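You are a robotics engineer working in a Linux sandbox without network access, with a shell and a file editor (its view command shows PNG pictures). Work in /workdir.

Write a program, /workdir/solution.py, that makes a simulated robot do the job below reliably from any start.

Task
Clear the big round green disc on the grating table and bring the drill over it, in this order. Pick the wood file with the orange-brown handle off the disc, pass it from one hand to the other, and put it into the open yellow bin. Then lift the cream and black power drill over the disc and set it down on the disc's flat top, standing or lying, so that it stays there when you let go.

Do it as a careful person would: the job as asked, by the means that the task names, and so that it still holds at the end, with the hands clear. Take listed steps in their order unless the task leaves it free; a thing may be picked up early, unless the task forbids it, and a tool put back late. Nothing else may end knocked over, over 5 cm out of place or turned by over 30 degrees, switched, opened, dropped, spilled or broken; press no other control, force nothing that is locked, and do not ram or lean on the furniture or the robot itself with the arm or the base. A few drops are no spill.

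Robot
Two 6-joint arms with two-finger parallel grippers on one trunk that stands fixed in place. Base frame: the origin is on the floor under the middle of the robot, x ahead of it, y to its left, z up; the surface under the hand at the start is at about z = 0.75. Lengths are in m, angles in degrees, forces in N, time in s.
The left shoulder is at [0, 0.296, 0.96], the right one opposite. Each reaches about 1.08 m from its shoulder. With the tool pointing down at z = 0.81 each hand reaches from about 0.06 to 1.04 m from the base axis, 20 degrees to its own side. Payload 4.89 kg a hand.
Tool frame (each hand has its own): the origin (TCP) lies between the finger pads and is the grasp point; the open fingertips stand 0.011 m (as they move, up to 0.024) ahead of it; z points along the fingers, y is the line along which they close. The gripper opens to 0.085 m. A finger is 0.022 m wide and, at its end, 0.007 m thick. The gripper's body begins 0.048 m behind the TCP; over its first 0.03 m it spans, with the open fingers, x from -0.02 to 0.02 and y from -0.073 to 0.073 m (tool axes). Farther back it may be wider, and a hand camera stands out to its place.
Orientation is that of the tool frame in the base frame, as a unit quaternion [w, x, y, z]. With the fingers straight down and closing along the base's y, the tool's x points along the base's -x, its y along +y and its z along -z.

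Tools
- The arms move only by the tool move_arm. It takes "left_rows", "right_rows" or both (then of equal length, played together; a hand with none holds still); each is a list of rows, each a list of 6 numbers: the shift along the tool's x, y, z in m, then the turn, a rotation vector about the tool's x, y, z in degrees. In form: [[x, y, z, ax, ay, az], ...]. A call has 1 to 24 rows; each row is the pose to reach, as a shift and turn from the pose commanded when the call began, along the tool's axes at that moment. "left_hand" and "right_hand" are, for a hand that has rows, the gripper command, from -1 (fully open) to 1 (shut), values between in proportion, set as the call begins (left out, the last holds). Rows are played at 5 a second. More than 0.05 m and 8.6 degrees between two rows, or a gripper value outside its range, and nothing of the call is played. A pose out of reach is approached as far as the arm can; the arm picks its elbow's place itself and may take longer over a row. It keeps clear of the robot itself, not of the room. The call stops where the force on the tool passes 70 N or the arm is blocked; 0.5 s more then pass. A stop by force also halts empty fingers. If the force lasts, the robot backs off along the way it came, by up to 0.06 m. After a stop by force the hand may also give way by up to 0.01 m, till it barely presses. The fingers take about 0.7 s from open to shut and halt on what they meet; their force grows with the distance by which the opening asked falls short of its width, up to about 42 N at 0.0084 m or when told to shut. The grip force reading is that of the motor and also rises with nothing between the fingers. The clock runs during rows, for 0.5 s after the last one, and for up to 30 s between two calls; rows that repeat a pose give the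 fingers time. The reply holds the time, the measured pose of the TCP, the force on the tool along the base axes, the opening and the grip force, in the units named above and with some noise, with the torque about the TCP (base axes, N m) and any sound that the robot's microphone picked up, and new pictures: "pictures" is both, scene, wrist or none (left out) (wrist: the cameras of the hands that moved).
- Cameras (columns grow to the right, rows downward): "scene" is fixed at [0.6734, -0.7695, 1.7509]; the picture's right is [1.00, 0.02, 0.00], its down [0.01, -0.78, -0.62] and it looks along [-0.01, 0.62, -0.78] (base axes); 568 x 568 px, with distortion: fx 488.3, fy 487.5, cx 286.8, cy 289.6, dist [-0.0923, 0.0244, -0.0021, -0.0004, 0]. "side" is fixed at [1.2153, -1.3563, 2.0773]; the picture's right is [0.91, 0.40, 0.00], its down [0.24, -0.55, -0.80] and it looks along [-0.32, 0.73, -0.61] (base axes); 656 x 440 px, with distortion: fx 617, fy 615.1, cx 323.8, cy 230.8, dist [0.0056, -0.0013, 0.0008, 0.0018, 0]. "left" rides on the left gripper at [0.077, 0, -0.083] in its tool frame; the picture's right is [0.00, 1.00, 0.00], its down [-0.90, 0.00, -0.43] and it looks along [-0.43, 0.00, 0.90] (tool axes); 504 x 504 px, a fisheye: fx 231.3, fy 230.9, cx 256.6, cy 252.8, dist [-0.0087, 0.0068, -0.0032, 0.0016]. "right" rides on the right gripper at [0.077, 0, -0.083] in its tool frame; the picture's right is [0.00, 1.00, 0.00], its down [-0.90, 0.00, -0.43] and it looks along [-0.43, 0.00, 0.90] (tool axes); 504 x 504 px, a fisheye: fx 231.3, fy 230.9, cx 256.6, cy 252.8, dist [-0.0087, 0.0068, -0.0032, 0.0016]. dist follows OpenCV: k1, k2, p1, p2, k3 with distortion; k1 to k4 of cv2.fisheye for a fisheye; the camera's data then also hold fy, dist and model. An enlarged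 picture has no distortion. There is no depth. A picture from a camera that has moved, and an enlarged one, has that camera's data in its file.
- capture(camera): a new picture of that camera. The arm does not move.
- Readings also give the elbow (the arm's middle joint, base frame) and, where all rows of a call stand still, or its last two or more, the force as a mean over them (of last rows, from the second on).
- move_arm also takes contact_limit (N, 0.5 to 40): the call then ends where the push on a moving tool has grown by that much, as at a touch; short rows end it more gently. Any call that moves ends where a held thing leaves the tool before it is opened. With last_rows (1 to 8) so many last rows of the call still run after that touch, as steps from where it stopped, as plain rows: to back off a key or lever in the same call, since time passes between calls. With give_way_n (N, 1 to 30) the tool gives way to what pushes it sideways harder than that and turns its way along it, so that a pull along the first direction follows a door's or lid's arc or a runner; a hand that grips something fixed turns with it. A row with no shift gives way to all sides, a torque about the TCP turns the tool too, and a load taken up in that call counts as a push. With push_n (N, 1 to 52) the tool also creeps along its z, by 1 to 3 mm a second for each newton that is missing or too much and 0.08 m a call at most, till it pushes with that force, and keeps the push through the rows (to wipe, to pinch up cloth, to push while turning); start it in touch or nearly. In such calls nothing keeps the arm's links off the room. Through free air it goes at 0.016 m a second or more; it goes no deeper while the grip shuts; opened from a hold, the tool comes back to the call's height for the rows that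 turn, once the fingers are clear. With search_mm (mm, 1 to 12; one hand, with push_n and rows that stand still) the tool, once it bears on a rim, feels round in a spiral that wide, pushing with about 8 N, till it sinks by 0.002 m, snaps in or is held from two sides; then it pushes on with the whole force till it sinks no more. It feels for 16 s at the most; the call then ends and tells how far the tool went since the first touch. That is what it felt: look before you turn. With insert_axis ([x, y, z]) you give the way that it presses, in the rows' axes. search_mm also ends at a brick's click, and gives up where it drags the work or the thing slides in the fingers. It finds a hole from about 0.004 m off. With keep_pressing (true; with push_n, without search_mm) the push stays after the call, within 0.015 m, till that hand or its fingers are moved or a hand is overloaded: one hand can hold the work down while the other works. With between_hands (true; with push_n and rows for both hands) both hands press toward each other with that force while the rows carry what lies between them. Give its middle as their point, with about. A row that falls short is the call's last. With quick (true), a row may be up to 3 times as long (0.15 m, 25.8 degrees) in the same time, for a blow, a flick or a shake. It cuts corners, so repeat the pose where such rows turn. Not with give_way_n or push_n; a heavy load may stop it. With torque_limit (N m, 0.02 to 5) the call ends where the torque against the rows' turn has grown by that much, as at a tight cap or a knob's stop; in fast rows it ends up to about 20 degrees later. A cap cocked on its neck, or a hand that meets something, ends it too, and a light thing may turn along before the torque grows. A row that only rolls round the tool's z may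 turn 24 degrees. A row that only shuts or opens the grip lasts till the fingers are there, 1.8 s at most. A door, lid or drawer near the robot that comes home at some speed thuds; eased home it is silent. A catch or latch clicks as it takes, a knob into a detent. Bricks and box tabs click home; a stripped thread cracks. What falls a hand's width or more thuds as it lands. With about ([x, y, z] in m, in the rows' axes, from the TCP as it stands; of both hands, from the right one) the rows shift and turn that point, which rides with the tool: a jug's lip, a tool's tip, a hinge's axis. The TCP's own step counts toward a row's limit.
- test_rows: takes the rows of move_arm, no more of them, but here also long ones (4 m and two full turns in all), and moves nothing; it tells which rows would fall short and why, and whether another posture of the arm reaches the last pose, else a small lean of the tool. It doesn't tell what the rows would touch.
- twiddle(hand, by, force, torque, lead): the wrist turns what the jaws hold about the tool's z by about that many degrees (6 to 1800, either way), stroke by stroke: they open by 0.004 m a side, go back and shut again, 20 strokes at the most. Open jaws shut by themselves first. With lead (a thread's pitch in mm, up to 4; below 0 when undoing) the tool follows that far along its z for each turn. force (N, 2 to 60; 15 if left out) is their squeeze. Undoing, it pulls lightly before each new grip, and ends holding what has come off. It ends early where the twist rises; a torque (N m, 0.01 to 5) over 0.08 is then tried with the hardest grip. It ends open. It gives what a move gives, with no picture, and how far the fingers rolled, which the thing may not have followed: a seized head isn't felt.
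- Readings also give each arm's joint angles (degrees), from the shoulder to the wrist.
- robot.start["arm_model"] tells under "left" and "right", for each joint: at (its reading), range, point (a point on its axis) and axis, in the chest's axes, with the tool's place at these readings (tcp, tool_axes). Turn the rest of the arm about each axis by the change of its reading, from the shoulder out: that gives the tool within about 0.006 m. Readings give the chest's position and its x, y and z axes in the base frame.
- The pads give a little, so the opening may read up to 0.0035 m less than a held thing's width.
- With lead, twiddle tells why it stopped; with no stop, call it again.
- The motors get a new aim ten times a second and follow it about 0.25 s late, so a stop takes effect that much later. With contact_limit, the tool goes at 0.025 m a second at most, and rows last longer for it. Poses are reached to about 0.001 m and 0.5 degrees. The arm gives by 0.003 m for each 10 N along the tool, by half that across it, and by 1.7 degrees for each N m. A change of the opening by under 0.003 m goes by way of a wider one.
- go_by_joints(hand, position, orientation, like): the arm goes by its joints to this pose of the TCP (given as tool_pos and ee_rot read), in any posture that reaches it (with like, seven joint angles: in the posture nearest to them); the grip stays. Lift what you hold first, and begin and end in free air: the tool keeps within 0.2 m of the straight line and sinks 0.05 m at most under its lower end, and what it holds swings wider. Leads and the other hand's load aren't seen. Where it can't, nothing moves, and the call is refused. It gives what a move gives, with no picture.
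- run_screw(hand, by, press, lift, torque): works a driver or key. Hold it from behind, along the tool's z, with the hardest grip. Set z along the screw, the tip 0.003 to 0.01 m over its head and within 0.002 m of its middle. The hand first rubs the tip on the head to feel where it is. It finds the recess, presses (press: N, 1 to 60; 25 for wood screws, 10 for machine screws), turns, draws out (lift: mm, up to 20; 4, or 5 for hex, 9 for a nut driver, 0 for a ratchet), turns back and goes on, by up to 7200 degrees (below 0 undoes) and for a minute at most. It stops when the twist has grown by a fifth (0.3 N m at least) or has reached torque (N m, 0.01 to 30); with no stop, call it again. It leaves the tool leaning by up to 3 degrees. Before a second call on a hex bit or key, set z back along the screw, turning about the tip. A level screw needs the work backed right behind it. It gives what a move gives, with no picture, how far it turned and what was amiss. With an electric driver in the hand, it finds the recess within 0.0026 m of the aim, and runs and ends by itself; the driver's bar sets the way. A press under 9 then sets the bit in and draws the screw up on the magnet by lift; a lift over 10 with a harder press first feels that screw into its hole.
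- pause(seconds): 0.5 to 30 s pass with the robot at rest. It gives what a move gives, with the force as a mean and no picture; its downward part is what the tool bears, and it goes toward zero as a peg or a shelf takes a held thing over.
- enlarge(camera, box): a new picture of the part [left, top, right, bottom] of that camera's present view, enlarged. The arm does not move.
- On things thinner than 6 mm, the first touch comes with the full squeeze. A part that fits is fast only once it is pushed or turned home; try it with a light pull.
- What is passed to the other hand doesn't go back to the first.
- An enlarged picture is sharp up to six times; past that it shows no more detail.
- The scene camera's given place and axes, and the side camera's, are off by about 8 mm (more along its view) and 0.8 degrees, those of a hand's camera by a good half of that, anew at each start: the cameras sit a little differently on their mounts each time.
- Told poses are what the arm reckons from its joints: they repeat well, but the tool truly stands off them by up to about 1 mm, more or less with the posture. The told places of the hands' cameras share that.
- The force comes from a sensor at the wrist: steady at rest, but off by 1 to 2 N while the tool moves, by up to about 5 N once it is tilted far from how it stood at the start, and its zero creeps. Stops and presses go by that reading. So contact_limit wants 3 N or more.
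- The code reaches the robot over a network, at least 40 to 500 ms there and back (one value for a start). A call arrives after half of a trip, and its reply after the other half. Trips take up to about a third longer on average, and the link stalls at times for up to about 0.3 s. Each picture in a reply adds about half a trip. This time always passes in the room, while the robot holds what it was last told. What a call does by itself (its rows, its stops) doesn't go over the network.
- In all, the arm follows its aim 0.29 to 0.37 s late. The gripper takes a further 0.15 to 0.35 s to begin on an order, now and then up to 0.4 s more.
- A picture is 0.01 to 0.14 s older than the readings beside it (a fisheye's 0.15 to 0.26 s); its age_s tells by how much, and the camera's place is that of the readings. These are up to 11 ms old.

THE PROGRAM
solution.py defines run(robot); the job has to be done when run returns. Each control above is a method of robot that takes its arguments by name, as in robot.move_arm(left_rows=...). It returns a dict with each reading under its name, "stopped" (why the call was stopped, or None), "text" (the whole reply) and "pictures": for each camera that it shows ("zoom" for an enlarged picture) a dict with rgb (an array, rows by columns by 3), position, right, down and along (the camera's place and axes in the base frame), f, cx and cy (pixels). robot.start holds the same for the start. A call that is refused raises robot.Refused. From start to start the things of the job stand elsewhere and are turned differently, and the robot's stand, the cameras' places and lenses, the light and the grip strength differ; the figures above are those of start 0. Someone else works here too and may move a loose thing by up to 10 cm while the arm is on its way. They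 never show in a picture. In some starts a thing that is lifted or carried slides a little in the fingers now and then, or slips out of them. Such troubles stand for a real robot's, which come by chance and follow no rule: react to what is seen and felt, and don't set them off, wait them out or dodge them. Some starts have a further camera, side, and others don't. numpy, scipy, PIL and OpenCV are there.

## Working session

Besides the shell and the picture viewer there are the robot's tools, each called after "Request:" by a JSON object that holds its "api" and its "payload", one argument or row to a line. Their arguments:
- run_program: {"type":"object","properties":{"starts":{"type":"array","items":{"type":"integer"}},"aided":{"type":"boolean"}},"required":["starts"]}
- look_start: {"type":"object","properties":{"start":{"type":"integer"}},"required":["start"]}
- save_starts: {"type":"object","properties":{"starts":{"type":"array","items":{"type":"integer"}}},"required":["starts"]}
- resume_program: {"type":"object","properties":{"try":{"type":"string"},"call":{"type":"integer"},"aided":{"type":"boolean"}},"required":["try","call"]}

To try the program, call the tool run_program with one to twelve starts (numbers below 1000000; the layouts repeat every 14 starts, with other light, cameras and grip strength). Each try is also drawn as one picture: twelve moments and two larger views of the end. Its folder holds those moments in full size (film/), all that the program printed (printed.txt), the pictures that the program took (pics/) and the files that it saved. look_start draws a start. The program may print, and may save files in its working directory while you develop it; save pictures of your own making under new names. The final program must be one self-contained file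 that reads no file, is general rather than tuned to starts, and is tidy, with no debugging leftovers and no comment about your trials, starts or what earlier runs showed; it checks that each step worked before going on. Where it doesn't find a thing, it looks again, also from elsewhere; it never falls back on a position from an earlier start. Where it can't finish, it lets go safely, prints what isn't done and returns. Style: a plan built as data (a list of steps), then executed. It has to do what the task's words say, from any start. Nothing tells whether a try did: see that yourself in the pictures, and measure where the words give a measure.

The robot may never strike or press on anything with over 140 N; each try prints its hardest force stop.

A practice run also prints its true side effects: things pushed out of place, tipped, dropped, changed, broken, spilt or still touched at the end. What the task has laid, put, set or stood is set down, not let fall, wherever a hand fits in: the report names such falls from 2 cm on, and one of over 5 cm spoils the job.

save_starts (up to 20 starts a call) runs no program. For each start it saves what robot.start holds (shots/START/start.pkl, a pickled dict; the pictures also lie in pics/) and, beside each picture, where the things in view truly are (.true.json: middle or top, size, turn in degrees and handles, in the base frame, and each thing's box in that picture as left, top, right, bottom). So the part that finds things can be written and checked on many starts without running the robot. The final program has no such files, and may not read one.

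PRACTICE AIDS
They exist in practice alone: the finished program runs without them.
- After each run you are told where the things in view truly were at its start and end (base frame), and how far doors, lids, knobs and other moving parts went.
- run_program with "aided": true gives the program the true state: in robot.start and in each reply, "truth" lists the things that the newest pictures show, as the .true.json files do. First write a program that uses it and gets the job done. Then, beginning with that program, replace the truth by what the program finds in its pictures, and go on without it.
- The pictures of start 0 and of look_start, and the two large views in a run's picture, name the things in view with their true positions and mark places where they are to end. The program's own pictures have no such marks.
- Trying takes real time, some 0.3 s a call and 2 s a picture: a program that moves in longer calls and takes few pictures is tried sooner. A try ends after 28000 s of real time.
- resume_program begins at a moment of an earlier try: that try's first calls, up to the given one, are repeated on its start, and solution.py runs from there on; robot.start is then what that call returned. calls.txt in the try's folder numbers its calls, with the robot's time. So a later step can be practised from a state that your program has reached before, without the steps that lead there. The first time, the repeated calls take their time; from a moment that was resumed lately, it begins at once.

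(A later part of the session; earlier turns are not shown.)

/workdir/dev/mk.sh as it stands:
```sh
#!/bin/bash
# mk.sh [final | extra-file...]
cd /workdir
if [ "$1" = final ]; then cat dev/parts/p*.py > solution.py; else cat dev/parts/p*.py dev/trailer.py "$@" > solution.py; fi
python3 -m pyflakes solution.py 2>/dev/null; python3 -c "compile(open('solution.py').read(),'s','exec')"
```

Request:
{"api": "run_program", "payload": {
  "starts": [232,237,233,234,235,227]
}}

```text
start 232: the program ran to its end; ended at 364 s after 150 calls; force stops 0; side effects: none; picture: runs/034_start232/film.png
truly, at the start (base frame, m): wood file middle [0.836, -0.489, 1.012], turned -159.0 degrees; parts bin middle [0.805, 0.214, 0.812], turned 120.0 degrees; power drill middle [0.938, 0.008, 0.888], turned 180.0 degrees; green disc top top [0.764, -0.456, 0.997], turned 0.0 degrees
truly, at the end (base frame, m): wood file middle [0.8, 0.22, 0.767], turned -123.0 degrees; parts bin middle [0.805, 0.217, 0.812], turned 121.0 degrees; power drill middle [0.782, -0.479, 1.136], turned 135.0 degrees; drill chuck middle [0.694, -0.391, 1.195], turned to -0.0 degrees (shut 0.0, open 360.0); drill torque collar middle [0.721, -0.418, 1.195], turned to 240.0 degrees (shut 0.0, open 240.0); drill speed switch middle [0.77, -0.468, 1.229], slid to 0.0 (shut 0.0, open 0.012); drill trigger middle [0.76, -0.457, 1.145], slid to -0.0 (shut 0.0, open 0.009); battery release button middle [0.727, -0.424, 1.034], turned to -0.0 degrees (shut 0.0, open 12.0); drill battery middle [0.769, -0.467, 1.023], turned 135.0 degrees
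truly, parts that move: drill chuck turns from 0 (shut) to 360 (open) degrees: 0 at the start, 0 to 0 on the way, -0 at the end; drill torque collar turns from 0 (shut) to 240 (open) degrees: 240 at the start, 240 to 240 on the way, 240 at the end; drill speed switch slides from 0 (shut) to 12 (open) mm: 0 at the start, 0 to 0 on the way, 0 at the end; drill direction switch slides from -5 (shut) to 5 (open) mm: 5 at the start, 5 to 5 on the way, 5 at the end; drill trigger slides from 0 (shut) to 9 (open) mm: -0 at the start, -0 to -0 on the way, -0 at the end; battery release button turns from 0 (shut) to 12 (open) degrees: -0 at the start, -0 to -0 on the way, -0 at the end
[33] FAULT: reversed after the check
[54] Setback in 'pass the file': the left hand missed the file
[75] Setback in 'pass the file': the left hand missed the file
[150] Done: the file is in the bin and the drill is on the disc.

start 237: the program ran to its end; ended at 300 s after 138 calls; force stops 0; side effects: none; picture: runs/034_start237/film.png
truly, at the start (base frame, m): wood file middle [0.758, -0.288, 1.012], turned 175.0 degrees; parts bin middle [0.795, 0.375, 0.812], turned 63.0 degrees; power drill middle [0.888, 0.158, 0.888], turned 180.0 degrees; green disc top top [0.714, -0.306, 0.997], turned 0.0 degrees; drill chuck middle [0.763, 0.158, 0.948], turned to 0.0 degrees (shut 0.0, open 360.0); drill torque collar middle [0.801, 0.158, 0.948], turned to 240.0 degrees (shut 0.0, open 240.0)
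truly, at the end (base frame, m): wood file middle [0.793, 0.376, 0.767], turned 125.0 degrees; parts bin middle [0.795, 0.375, 0.812], turned 63.0 degrees; power drill middle [0.705, -0.326, 1.136], turned 150.0 degrees; green disc top top [0.714, -0.306, 0.997], turned 0.0 degrees; drill chuck middle [0.597, -0.263, 1.195], turned to -0.0 degrees (shut 0.0, open 360.0); drill torque collar middle [0.63, -0.282, 1.195], turned to 240.0 degrees (shut 0.0, open 240.0); drill speed switch middle [0.691, -0.318, 1.229], slid to 0.0 (shut 0.0, open 0.012); drill direction switch middle [0.694, -0.325, 1.163], slid to 0.005 (shut -0.005, open 0.005); drill trigger middle [0.678, -0.31, 1.145], slid to -0.0 (shut 0.0, open 0.009); battery release button middle [0.638, -0.287, 1.034], turned to -0.0 degrees (shut 0.0, open 12.0); drill battery middle [0.689, -0.317, 1.023], turned 150.0 degrees
truly, parts that move: drill chuck turns from 0 (shut) to 360 (open) degrees: 0 at the start, 0 to 0 on the way, -0 at the end; drill torque collar turns from 0 (shut) to 240 (open) degrees: 240 at the start, 240 to 240 on the way, 240 at the end; drill speed switch slides from 0 (shut) to 12 (open) mm: 0 at the start, 0 to 0 on the way, 0 at the end; drill trigger slides from 0 (shut) to 9 (open) mm: -0 at the start, -0 to -0 on the way, -0 at the end; battery release button turns from 0 (shut) to 12 (open) degrees: -0 at the start, -0 to -0 on the way, -0 at the end; drill direction switch slides from -5 (shut) to 5 (open) mm: 5 at the start, 5 to 5 on the way, 5 at the end
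[39] FAULT: reversed after the check
[51] Setback in 'pass the file': the file slipped out of the right hand
[63] Setback in 'pick up the file': the right hand missed the file
[138] Done: the file is in the bin and the drill is on the disc.

start 233: the program ran to its end; ended at 420 s after 165 calls; force stops 0; side effects: none; picture: runs/034_start233/film.png
truly, at the start (base frame, m): wood file middle [0.799, -0.48, 1.012], turned -3.0 degrees; parts bin middle [0.569, 0.338, 0.812], turned -86.0 degrees; power drill middle [0.888, 0.058, 0.888], turned 180.0 degrees; green disc top top [0.714, -0.406, 0.997], turned 0.0 degrees; round green disc middle [0.715, -0.406, 0.888], turned 0.0 degrees
truly, at the end (base frame, m): wood file middle [0.575, 0.34, 0.767], turned 31.0 degrees; parts bin middle [0.569, 0.338, 0.812], turned -86.0 degrees; power drill middle [0.729, -0.436, 1.136], turned 135.0 degrees; green disc top top [0.714, -0.406, 0.997], turned 0.0 degrees; drill chuck middle [0.641, -0.347, 1.195], turned to -0.0 degrees (shut 0.0, open 360.0); drill torque collar middle [0.668, -0.374, 1.195], turned to 240.0 degrees (shut 0.0, open 240.0); drill speed switch middle [0.718, -0.424, 1.229], slid to 0.0 (shut 0.0, open 0.012); drill trigger middle [0.707, -0.413, 1.145], slid to -0.0 (shut 0.0, open 0.009); drill direction switch middle [0.719, -0.432, 1.163], slid to 0.005 (shut -0.005, open 0.005); battery release button middle [0.675, -0.381, 1.034], turned to -0.0 degrees (shut 0.0, open 12.0); drill battery middle [0.717, -0.423, 1.023], turned 135.0 degrees
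truly, parts that move: drill chuck turns from 0 (shut) to 360 (open) degrees: 0 at the start, 0 to 0 on the way, -0 at the end; drill torque collar turns from 0 (shut) to 240 (open) degrees: 240 at the start, 240 to 240 on the way, 240 at the end; drill speed switch slides from 0 (shut) to 12 (open) mm: 0 at the start, 0 to 0 on the way, 0 at the end; drill trigger slides from 0 (shut) to 9 (open) mm: -0 at the start, -0 to -0 on the way, -0 at the end; drill direction switch slides from -5 (shut) to 5 (open) mm: 5 at the start, 5 to 5 on the way, 5 at the end; battery release button turns from 0 (shut) to 12 (open) degrees: -0 at the start, -0 to -0 on the way, -0 at the end
[39] FAULT: reversed after the check
[60] Setback in 'pass the file': the left hand missed the file
[81] Setback in 'pass the file': the file is not where it was
[94] Setback in 'pick up the file': the right hand missed the file
[165] Done: the file is in the bin and the drill is on the disc.

start 234: the program ran to its end; ended at 229 s after 101 calls; force stops 0; side effects: none; picture: runs/034_start234/film.png
truly, at the start (base frame, m): wood file middle [0.614, -0.538, 1.011], turned -156.0 degrees; parts bin middle [0.519, 0.191, 0.812], turned -133.0 degrees; power drill middle [0.888, 0.058, 0.888], turned 180.0 degrees; green disc top top [0.714, -0.406, 0.997], turned 0.0 degrees; drill chuck middle [0.763, 0.058, 0.948], turned to 0.0 degrees (shut 0.0, open 360.0); drill torque collar middle [0.801, 0.058, 0.948], turned to 240.0 degrees (shut 0.0, open 240.0)
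truly, at the end (base frame, m): wood file middle [0.52, 0.187, 0.767], turned -69.0 degrees; parts bin middle [0.519, 0.191, 0.812], turned -133.0 degrees; power drill middle [0.722, -0.424, 1.136], turned 135.0 degrees; green disc top top [0.714, -0.406, 0.997], turned 0.0 degrees; drill chuck middle [0.634, -0.336, 1.195], turned to 0.0 degrees (shut 0.0, open 360.0); drill torque collar middle [0.661, -0.362, 1.195], turned to 240.0 degrees (shut 0.0, open 240.0); drill speed switch middle [0.711, -0.413, 1.229], slid to 0.0 (shut 0.0, open 0.012); drill direction switch middle [0.712, -0.42, 1.163], slid to 0.005 (shut -0.005, open 0.005); battery release button middle [0.667, -0.369, 1.034], turned to -0.0 degrees (shut 0.0, open 12.0); drill battery middle [0.71, -0.411, 1.023], turned 135.0 degrees
truly, parts that move: drill chuck turns from 0 (shut) to 360 (open) degrees: 0 at the start, 0 to 0 on the way, 0 at the end; drill torque collar turns from 0 (shut) to 240 (open) degrees: 240 at the start, 240 to 240 on the way, 240 at the end; drill speed switch slides from 0 (shut) to 12 (open) mm: 0 at the start, 0 to 0 on the way, 0 at the end; drill trigger slides from 0 (shut) to 9 (open) mm: -0 at the start, -0 to -0 on the way, -0 at the end; drill direction switch slides from -5 (shut) to 5 (open) mm: 5 at the start, 5 to 5 on the way, 5 at the end; battery release button turns from 0 (shut) to 12 (open) degrees: -0 at the start, -0 to -0 on the way, -0 at the end
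[39] FAULT: reversed before the check
[101] Done: the file is in the bin and the drill is on the disc.

start 235: the program ran to its end; ended at 217 s after 101 calls; force stops 0; side effects: none; picture: runs/034_start235/film.png
truly, at the start (base frame, m): wood file middle [0.742, -0.276, 1.012], turned -137.0 degrees; parts bin middle [0.649, 0.353, 0.812], turned 105.0 degrees; power drill middle [0.888, 0.058, 0.888], turned 180.0 degrees; green disc top top [0.714, -0.406, 0.997], turned 0.0 degrees
truly, at the end (base frame, m): wood file middle [0.651, 0.348, 0.767], turned -133.0 degrees; parts bin middle [0.649, 0.353, 0.812], turned 105.0 degrees; power drill middle [0.722, -0.411, 1.136], turned 135.0 degrees; green disc top top [0.714, -0.406, 0.997], turned 0.0 degrees; drill chuck middle [0.634, -0.323, 1.195], turned to 0.0 degrees (shut 0.0, open 360.0); drill torque collar middle [0.661, -0.349, 1.195], turned to 240.0 degrees (shut 0.0, open 240.0); drill speed switch middle [0.711, -0.4, 1.229], slid to 0.0 (shut 0.0, open 0.012); drill direction switch middle [0.711, -0.408, 1.163], slid to 0.005 (shut -0.005, open 0.005); drill trigger middle [0.7, -0.389, 1.145], slid to -0.0 (shut 0.0, open 0.009); battery release button middle [0.667, -0.356, 1.034], turned to -0.0 degrees (shut 0.0, open 12.0); drill battery middle [0.709, -0.398, 1.023], turned 135.0 degrees
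truly, parts that move: drill chuck turns from 0 (shut) to 360 (open) degrees: 0 at the start, 0 to 0 on the way, 0 at the end; drill torque collar turns from 0 (shut) to 240 (open) degrees: 240 at the start, 240 to 240 on the way, 240 at the end; drill speed switch slides from 0 (shut) to 12 (open) mm: 0 at the start, 0 to 0 on the way, 0 at the end; drill trigger slides from 0 (shut) to 9 (open) mm: -0 at the start, -0 to -0 on the way, -0 at the end; drill direction switch slides from -5 (shut) to 5 (open) mm: 5 at the start, 5 to 5 on the way, 5 at the end; battery release button turns from 0 (shut) to 12 (open) degrees: -0 at the start, -0 to -0 on the way, -0 at the end
[39] FAULT: reversed before the check
[101] Done: the file is in the bin and the drill is on the disc.

start 227: the program ran to its end; ended at 359 s after 157 calls; force stops 0; side effects: none; picture: runs/034_start227/film.png
truly, at the start (base frame, m): wood file middle [0.625, -0.285, 1.012], turned 75.0 degrees; parts bin middle [0.845, 0.272, 0.812], turned 111.0 degrees; power drill middle [0.888, 0.058, 0.888], turned 180.0 degrees; green disc top top [0.714, -0.406, 0.997], turned 0.0 degrees
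truly, at the end (base frame, m): wood file middle [0.844, 0.266, 0.767], turned -134.0 degrees; parts bin middle [0.845, 0.272, 0.812], turned 111.0 degrees; power drill middle [0.722, -0.428, 1.136], turned 136.0 degrees; drill chuck middle [0.633, -0.341, 1.195], turned to -0.0 degrees (shut 0.0, open 360.0); drill torque collar middle [0.66, -0.367, 1.195], turned to 240.0 degrees (shut 0.0, open 240.0); drill speed switch middle [0.711, -0.417, 1.229], slid to 0.0 (shut 0.0, open 0.012); drill trigger middle [0.7, -0.406, 1.145], slid to -0.0 (shut 0.0, open 0.009); drill direction switch middle [0.712, -0.425, 1.163], slid to 0.005 (shut -0.005, open 0.005); battery release button middle [0.667, -0.374, 1.034], turned to -0.0 degrees (shut 0.0, open 12.0); drill battery middle [0.709, -0.415, 1.023], turned 136.0 degrees
truly, parts that move: drill chuck turns from 0 (shut) to 360 (open) degrees: 0 at the start, 0 to 0 on the way, -0 at the end; drill torque collar turns from 0 (shut) to 240 (open) degrees: 240 at the start, 240 to 240 on the way, 240 at the end; drill speed switch slides from 0 (shut) to 12 (open) mm: 0 at the start, 0 to 0 on the way, 0 at the end; drill trigger slides from 0 (shut) to 9 (open) mm: -0 at the start, -0 to -0 on the way, -0 at the end; drill direction switch slides from -5 (shut) to 5 (open) mm: 5 at the start, 5 to 5 on the way, 5 at the end; battery release button turns from 0 (shut) to 12 (open) degrees: -0 at the start, -0 to -0 on the way, -0 at the end
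[39] FAULT: reversed after the check
[61] Setback in 'pass the file': the left hand missed the file
[82] Setback in 'pass the file': the file is not where it was
[124] Setback in 'put the file into the bin': the file slipped out of the left hand
[157] Done: the file is in the bin and the drill is on the disc.
```

```bash
cd /workdir; for s in 232 237 233 234 235 227; do echo == $s; grep -E "direction|##" runs/034_start$s/log.txt | cut -c1-190; done; sed -n '/\[81/,/\[100/p' runs/034_start233/log.txt | cut -c1-200 | head -30
```

```text
== 232
[33 55] ## FAULT: reversed after the check
[33 55]  direction KEPT [('0.403', 3, '0.25'), ('0.967', 27231, '1.00'), ('0.901', 25580, '1.00')] [0.9513, -0.4451, 1.011] [0.0, 0.4, -159.0]
[54 107] ## Setback in 'pass the file': the left hand missed the file
[75 166] ## Setback in 'pass the file': the left hand missed the file
[83 186]  direction KEPT [('0.564', 2628, '0.67'), ('0.962', 17537, '1.00'), ('0.903', 16574, '1.00')] [0.6692, -0.456, 1.011] [0.0, 0.4, -165.3]
[150 364] ## Done: the file is in the bin and the drill is on the disc.
== 237
[39 65] ## FAULT: reversed after the check
[39 65]  direction KEPT [('0.000', 0, '0.00'), ('0.953', 26777, '1.00'), ('0.897', 25307, '1.00')] [0.8806, -0.2966, 1.011] [0.0, 0.4, 175.8]
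[51 90] ## Setback in 'pass the file': the file slipped out of the right hand
[57 101]  direction KEPT [('0.705', 2125, '1.00'), ('0.962', 23718, '1.00'), ('0.896', 22313, '1.00')] [0.7762, -0.2636, 1.011] [0.0, 0.4, -176.8]
[63 114] ## Setback in 'pick up the file': the right hand missed the file
[69 123]  direction KEPT [('0.614', 1117, '1.00'), ('0.964', 25402, '1.00'), ('0.906', 24073, '1.00')] [0.723, -0.3229, 1.011] [0.0, 0.4, 176.8]
[138 300] ## Done: the file is in the bin and the drill is on the disc.
== 233
[39 76] ## FAULT: reversed after the check
[39 76]  direction KEPT [('0.166', 6, '0.07'), ('0.973', 16647, '1.00'), ('0.909', 15682, '1.00')] [0.6767, -0.474, 1.011] [0.0, 0.4, -3.6]
[60 128] ## Setback in 'pass the file': the left hand missed the file
[81 194] ## Setback in 'pass the file': the file is not where it was
[88 208]  direction KEPT [('0.359', -46, '1.00'), ('0.967', 21135, '1.00'), ('0.904', 19879, '1.00')] [0.6814, -0.304, 1.011] [0.0, 0.4, -11.5]
[94 222] ## Setback in 'pick up the file': the right hand missed the file
[100 233]  direction KEPT [('0.754', 2731, '0.94'), ('0.976', 8289, '0.88'), ('0.910', 7839, '0.88')] [0.6503, -0.2173, 1.011] [0.0, 0.4, -24.5]
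[165 420] ## Done: the file is in the bin and the drill is on the disc.
== 234
[39 74] ## FAULT: reversed before the check
[39 74]  direction TURNED [('0.912', 32248, '1.00'), ('0.977', 34249, '1.00'), ('0.846', 1389, '1.00')] [0.725, -0.4862, 1.011] [0.0, 0.4, -155.2]
[101 229] ## Done: the file is in the bin and the drill is on the disc.
== 235
[39 67] ## FAULT: reversed before the check
[39 67]  direction TURNED [('0.916', 30019, '1.00'), ('0.975', 31709, '1.00'), ('0.923', 1551, '1.00')] [0.8321, -0.1934, 1.011] [0.0, 0.4, -136.0]
[101 217] ## Done: the file is in the bin and the drill is on the disc.
== 227
[39 66] ## FAULT: reversed after the check
[39 66]  direction KEPT [('0.000', 0, '0.00'), ('0.933', 14450, '1.00'), ('0.897', 13982, '1.00')] [0.5927, -0.4022, 1.011] [0.0, 0.4, 74.4]
[61 118] ## Setback in 'pass the file': the left hand missed the file
[82 179] ## Setback in 'pass the file': the file is not where it was
[89 192]  direction KEPT [('0.634', 1941, '1.00'), ('0.954', 22147, '1.00'), ('0.894', 20924, '1.00')] [0.6785, -0.284, 1.011] [0.0, 0.4, -11.1]
[124 273] ## Setback in 'put the file into the bin': the file slipped out of the left hand
[132 296]  direction KEPT [('0.676', 825, '0.99'), ('0.915', 10556, '1.00'), ('0.894', 10277, '1.00')] [0.9234, 0.3539, 0.764] [0.0, 0.4, -133.1]
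[157 359] ## Done: the file is in the bin and the drill is on the disc.
[81 194]  recheck file agr 0.66 shown 1.00 moved 126.8 [0.7855, -0.3227, 1.013] [-45.0, 0.3, 173.8]
[81 194] ## Setback in 'pass the file': the file is not where it was
[81 194] STEP find the bin, the file and the drill
[85 203]  likely file 1 [('0.91/1.00', [0.809, -0.331, 1.01], -12), ('0.84/1.00', [0.771, -0.369, 1.078], -39), ('0.71/1.00', [0.657, -0.299, 1.01], 168)]
[88 208]  two sides ['0.93', '0.93', '0.93', '0.93', '0.93', '0.93', '0.71', '0.71', '0.36', '0.36'] 1.00 [0.6814, -0.304, 1.011] [0.0, 0.4, -11.5]
[88 208]  direction KEPT [('0.359', -46, '1.00'), ('0.967', 21135, '1.00'), ('0.904', 19879, '1.00')] [0.6814, -0.304, 1.011] [0.0, 0.4, -11.5]
[88 208]   ok cpu 3.8
[88 208] STEP pick up the file
[90 213]  recheck file agr 0.96 shown 1.00 moved 1.3 [0.6811, -0.3038, 1.011] [0.0, 0.4, -11.2]
[93 219]  recheck file agr 0.00 shown 0.00 moved 453.0 [0.9167, -0.6886, 1.011] [0.0, 0.4, 22.1]
[94 222] ## Setback in 'pick up the file': the right hand missed the file
[94 222] STEP find the bin, the file and the drill
[97 228]  likely file 1 [('0.95/1.00', [0.768, -0.271, 1.01], -24), ('0.79/1.00', [0.746, -0.279, 1.078], -34), ('0.72/0.89', [0.627, -0.207, 1.01], 156)]
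[100 233]  two sides ['0.93', '0.92', '0.93', '0.93', '0.74', '0.74', '0.74', '0.76', '0.76', '0.75'] 1.00 [0.6503, -0.2173, 1.011] [0.0, 0.4, -24.5]
```

View /workdir/runs/034_start227/film.png

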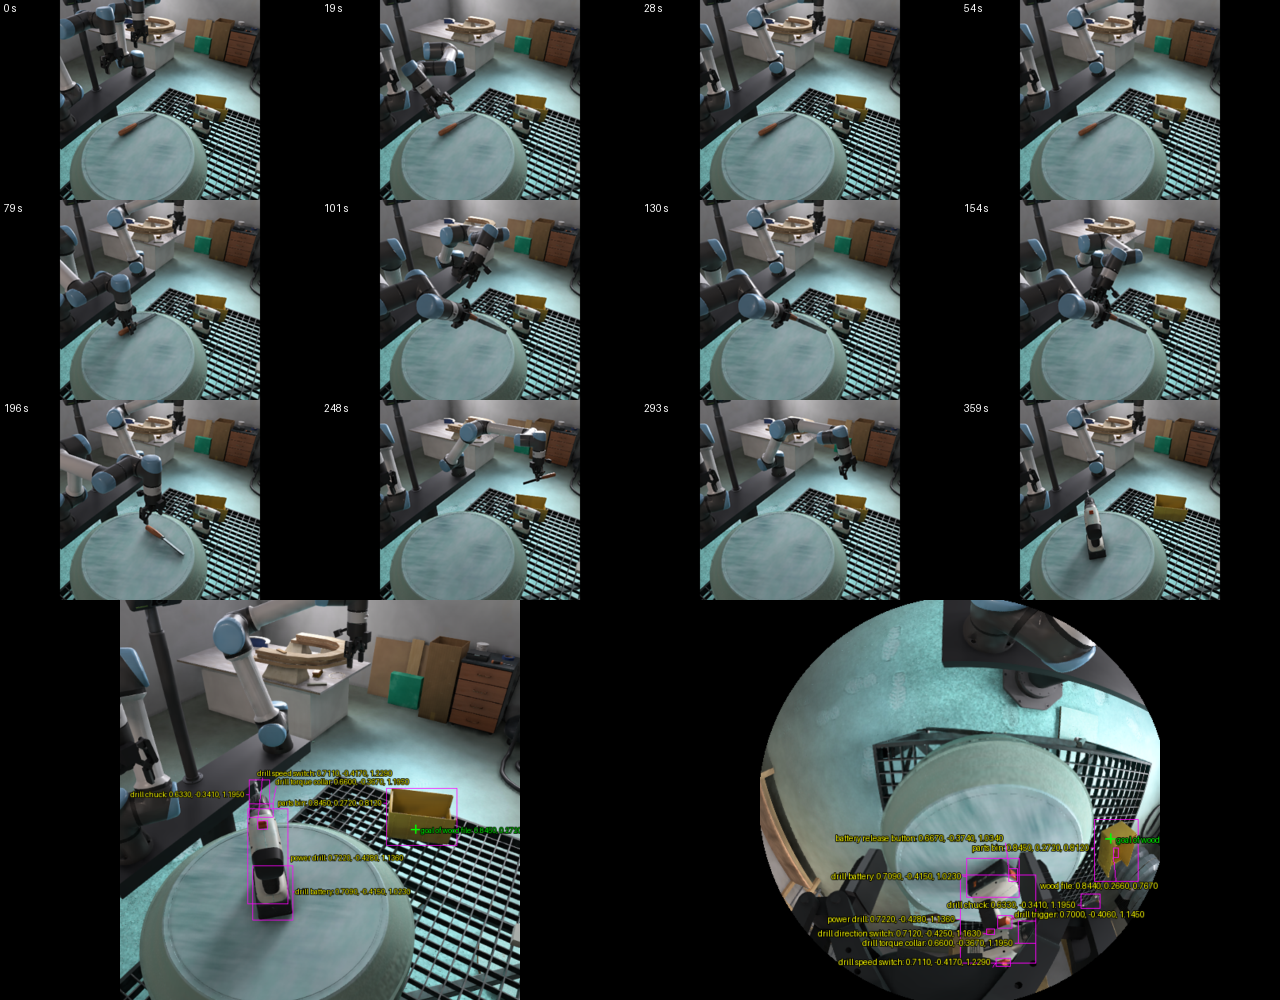

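```bash
cd /workdir; for s in 226 229; do cat runs/032_start$s/printed.txt; ls runs/032_start$s/pics | grep png | tail -22 | tr '\n' ' '; echo; done
```

```text
Setback in 'put the file into the bin': the file slipped out of the left hand
Done: the file is in the bin and the drill is on the disc.
041_side.png 042_right.png 043_left.png 046_right.png 049_right.png 053_right.png 056_right.png 063_right.png 064_left.png 074_left.png 075_right.png 081_left.png 084_right.png 085_left.png 094_left.png 097_right.png 102_right.png 104_right.png 107_right.png 116_left.png 117_right.png 122_right.png 
Setback in 'put the file into the bin': the file slipped out of the left hand
Done: the file is in the bin and the drill is on the disc.
064_left.png 065_right.png 073_right.png 077_right.png 081_right.png 085_right.png 093_right.png 094_left.png 102_left.png 103_right.png 110_left.png 113_right.png 114_left.png 116_left.png 123_right.png 128_left.png 132_right.png 134_right.png 136_right.png 145_left.png 146_right.png 152_right.png 
```

```bash
cd /workdir; python3 - <<'E'
import cv2,numpy as np
ims=[cv2.imread('runs/032_start226/pics/%s.png'%n) for n in ['081_left','085_left','094_left']]+[cv2.imread('runs/032_start229/pics/%s.png'%n) for n in ['114_left','116_left','128_left']]
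cv2.imwrite('dev/m1.png',np.vstack([np.hstack(ims[:3]),np.hstack(ims[3:])]))
E
```

```text
(no output)
```

View /workdir/dev/m1.png

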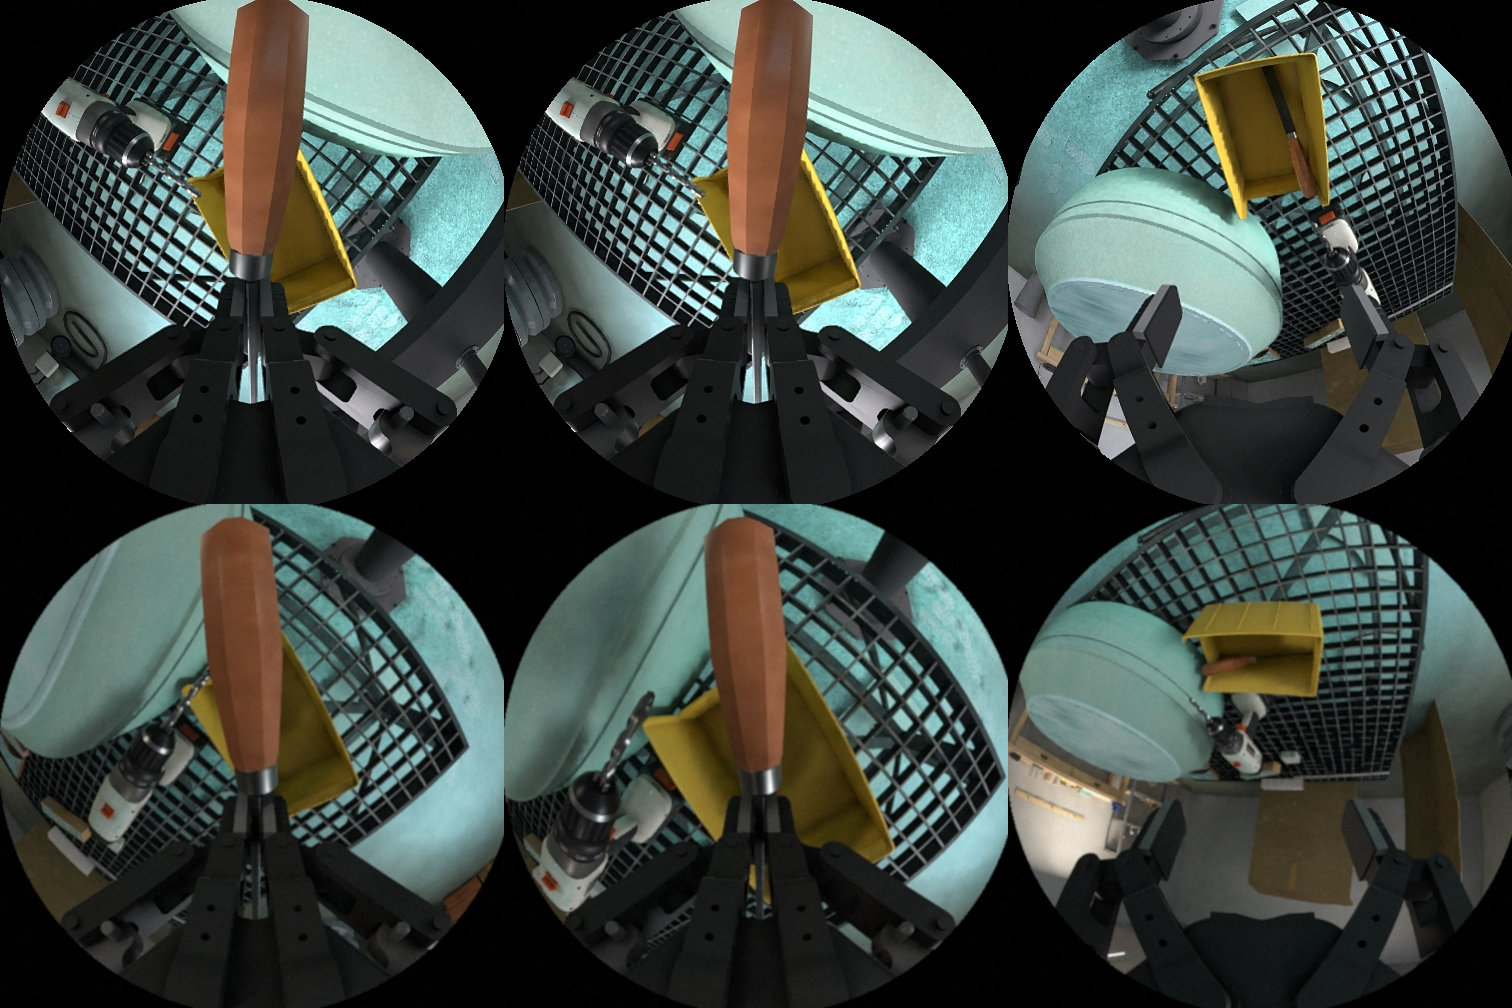

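```bash
cd /workdir; dev/mk.sh final; awk 'length>120' solution.py; wc -l solution.py; grep -nE "open\(|pickle|truth|json" solution.py; head -20 solution.py; cp solution.py dev/final_d.py
```

```text
1775 solution.py
1690:def bin_is_open(rig):
"""Pass the wood file from hand to hand into the yellow bin, then set the drill on the disc.

Things are found by drawing their shapes into the hand cameras' pictures and moving the drawings
until they agree. Every move is checked beforehand for reach and clearance. PLAN, at the end,
lists the steps; the first one that isn't done is always the next to be carried out.
"""
import copy
import math
from collections import Counter, namedtuple
from itertools import chain, islice, product

import cv2
import numpy as np
from scipy.optimize import minimize
from scipy.spatial.distance import cdist
from scipy.spatial.transform import Rotation, Slerp

# ---------------------------------------------------------------- geometry

X, Y, UP = np.eye(3)
```

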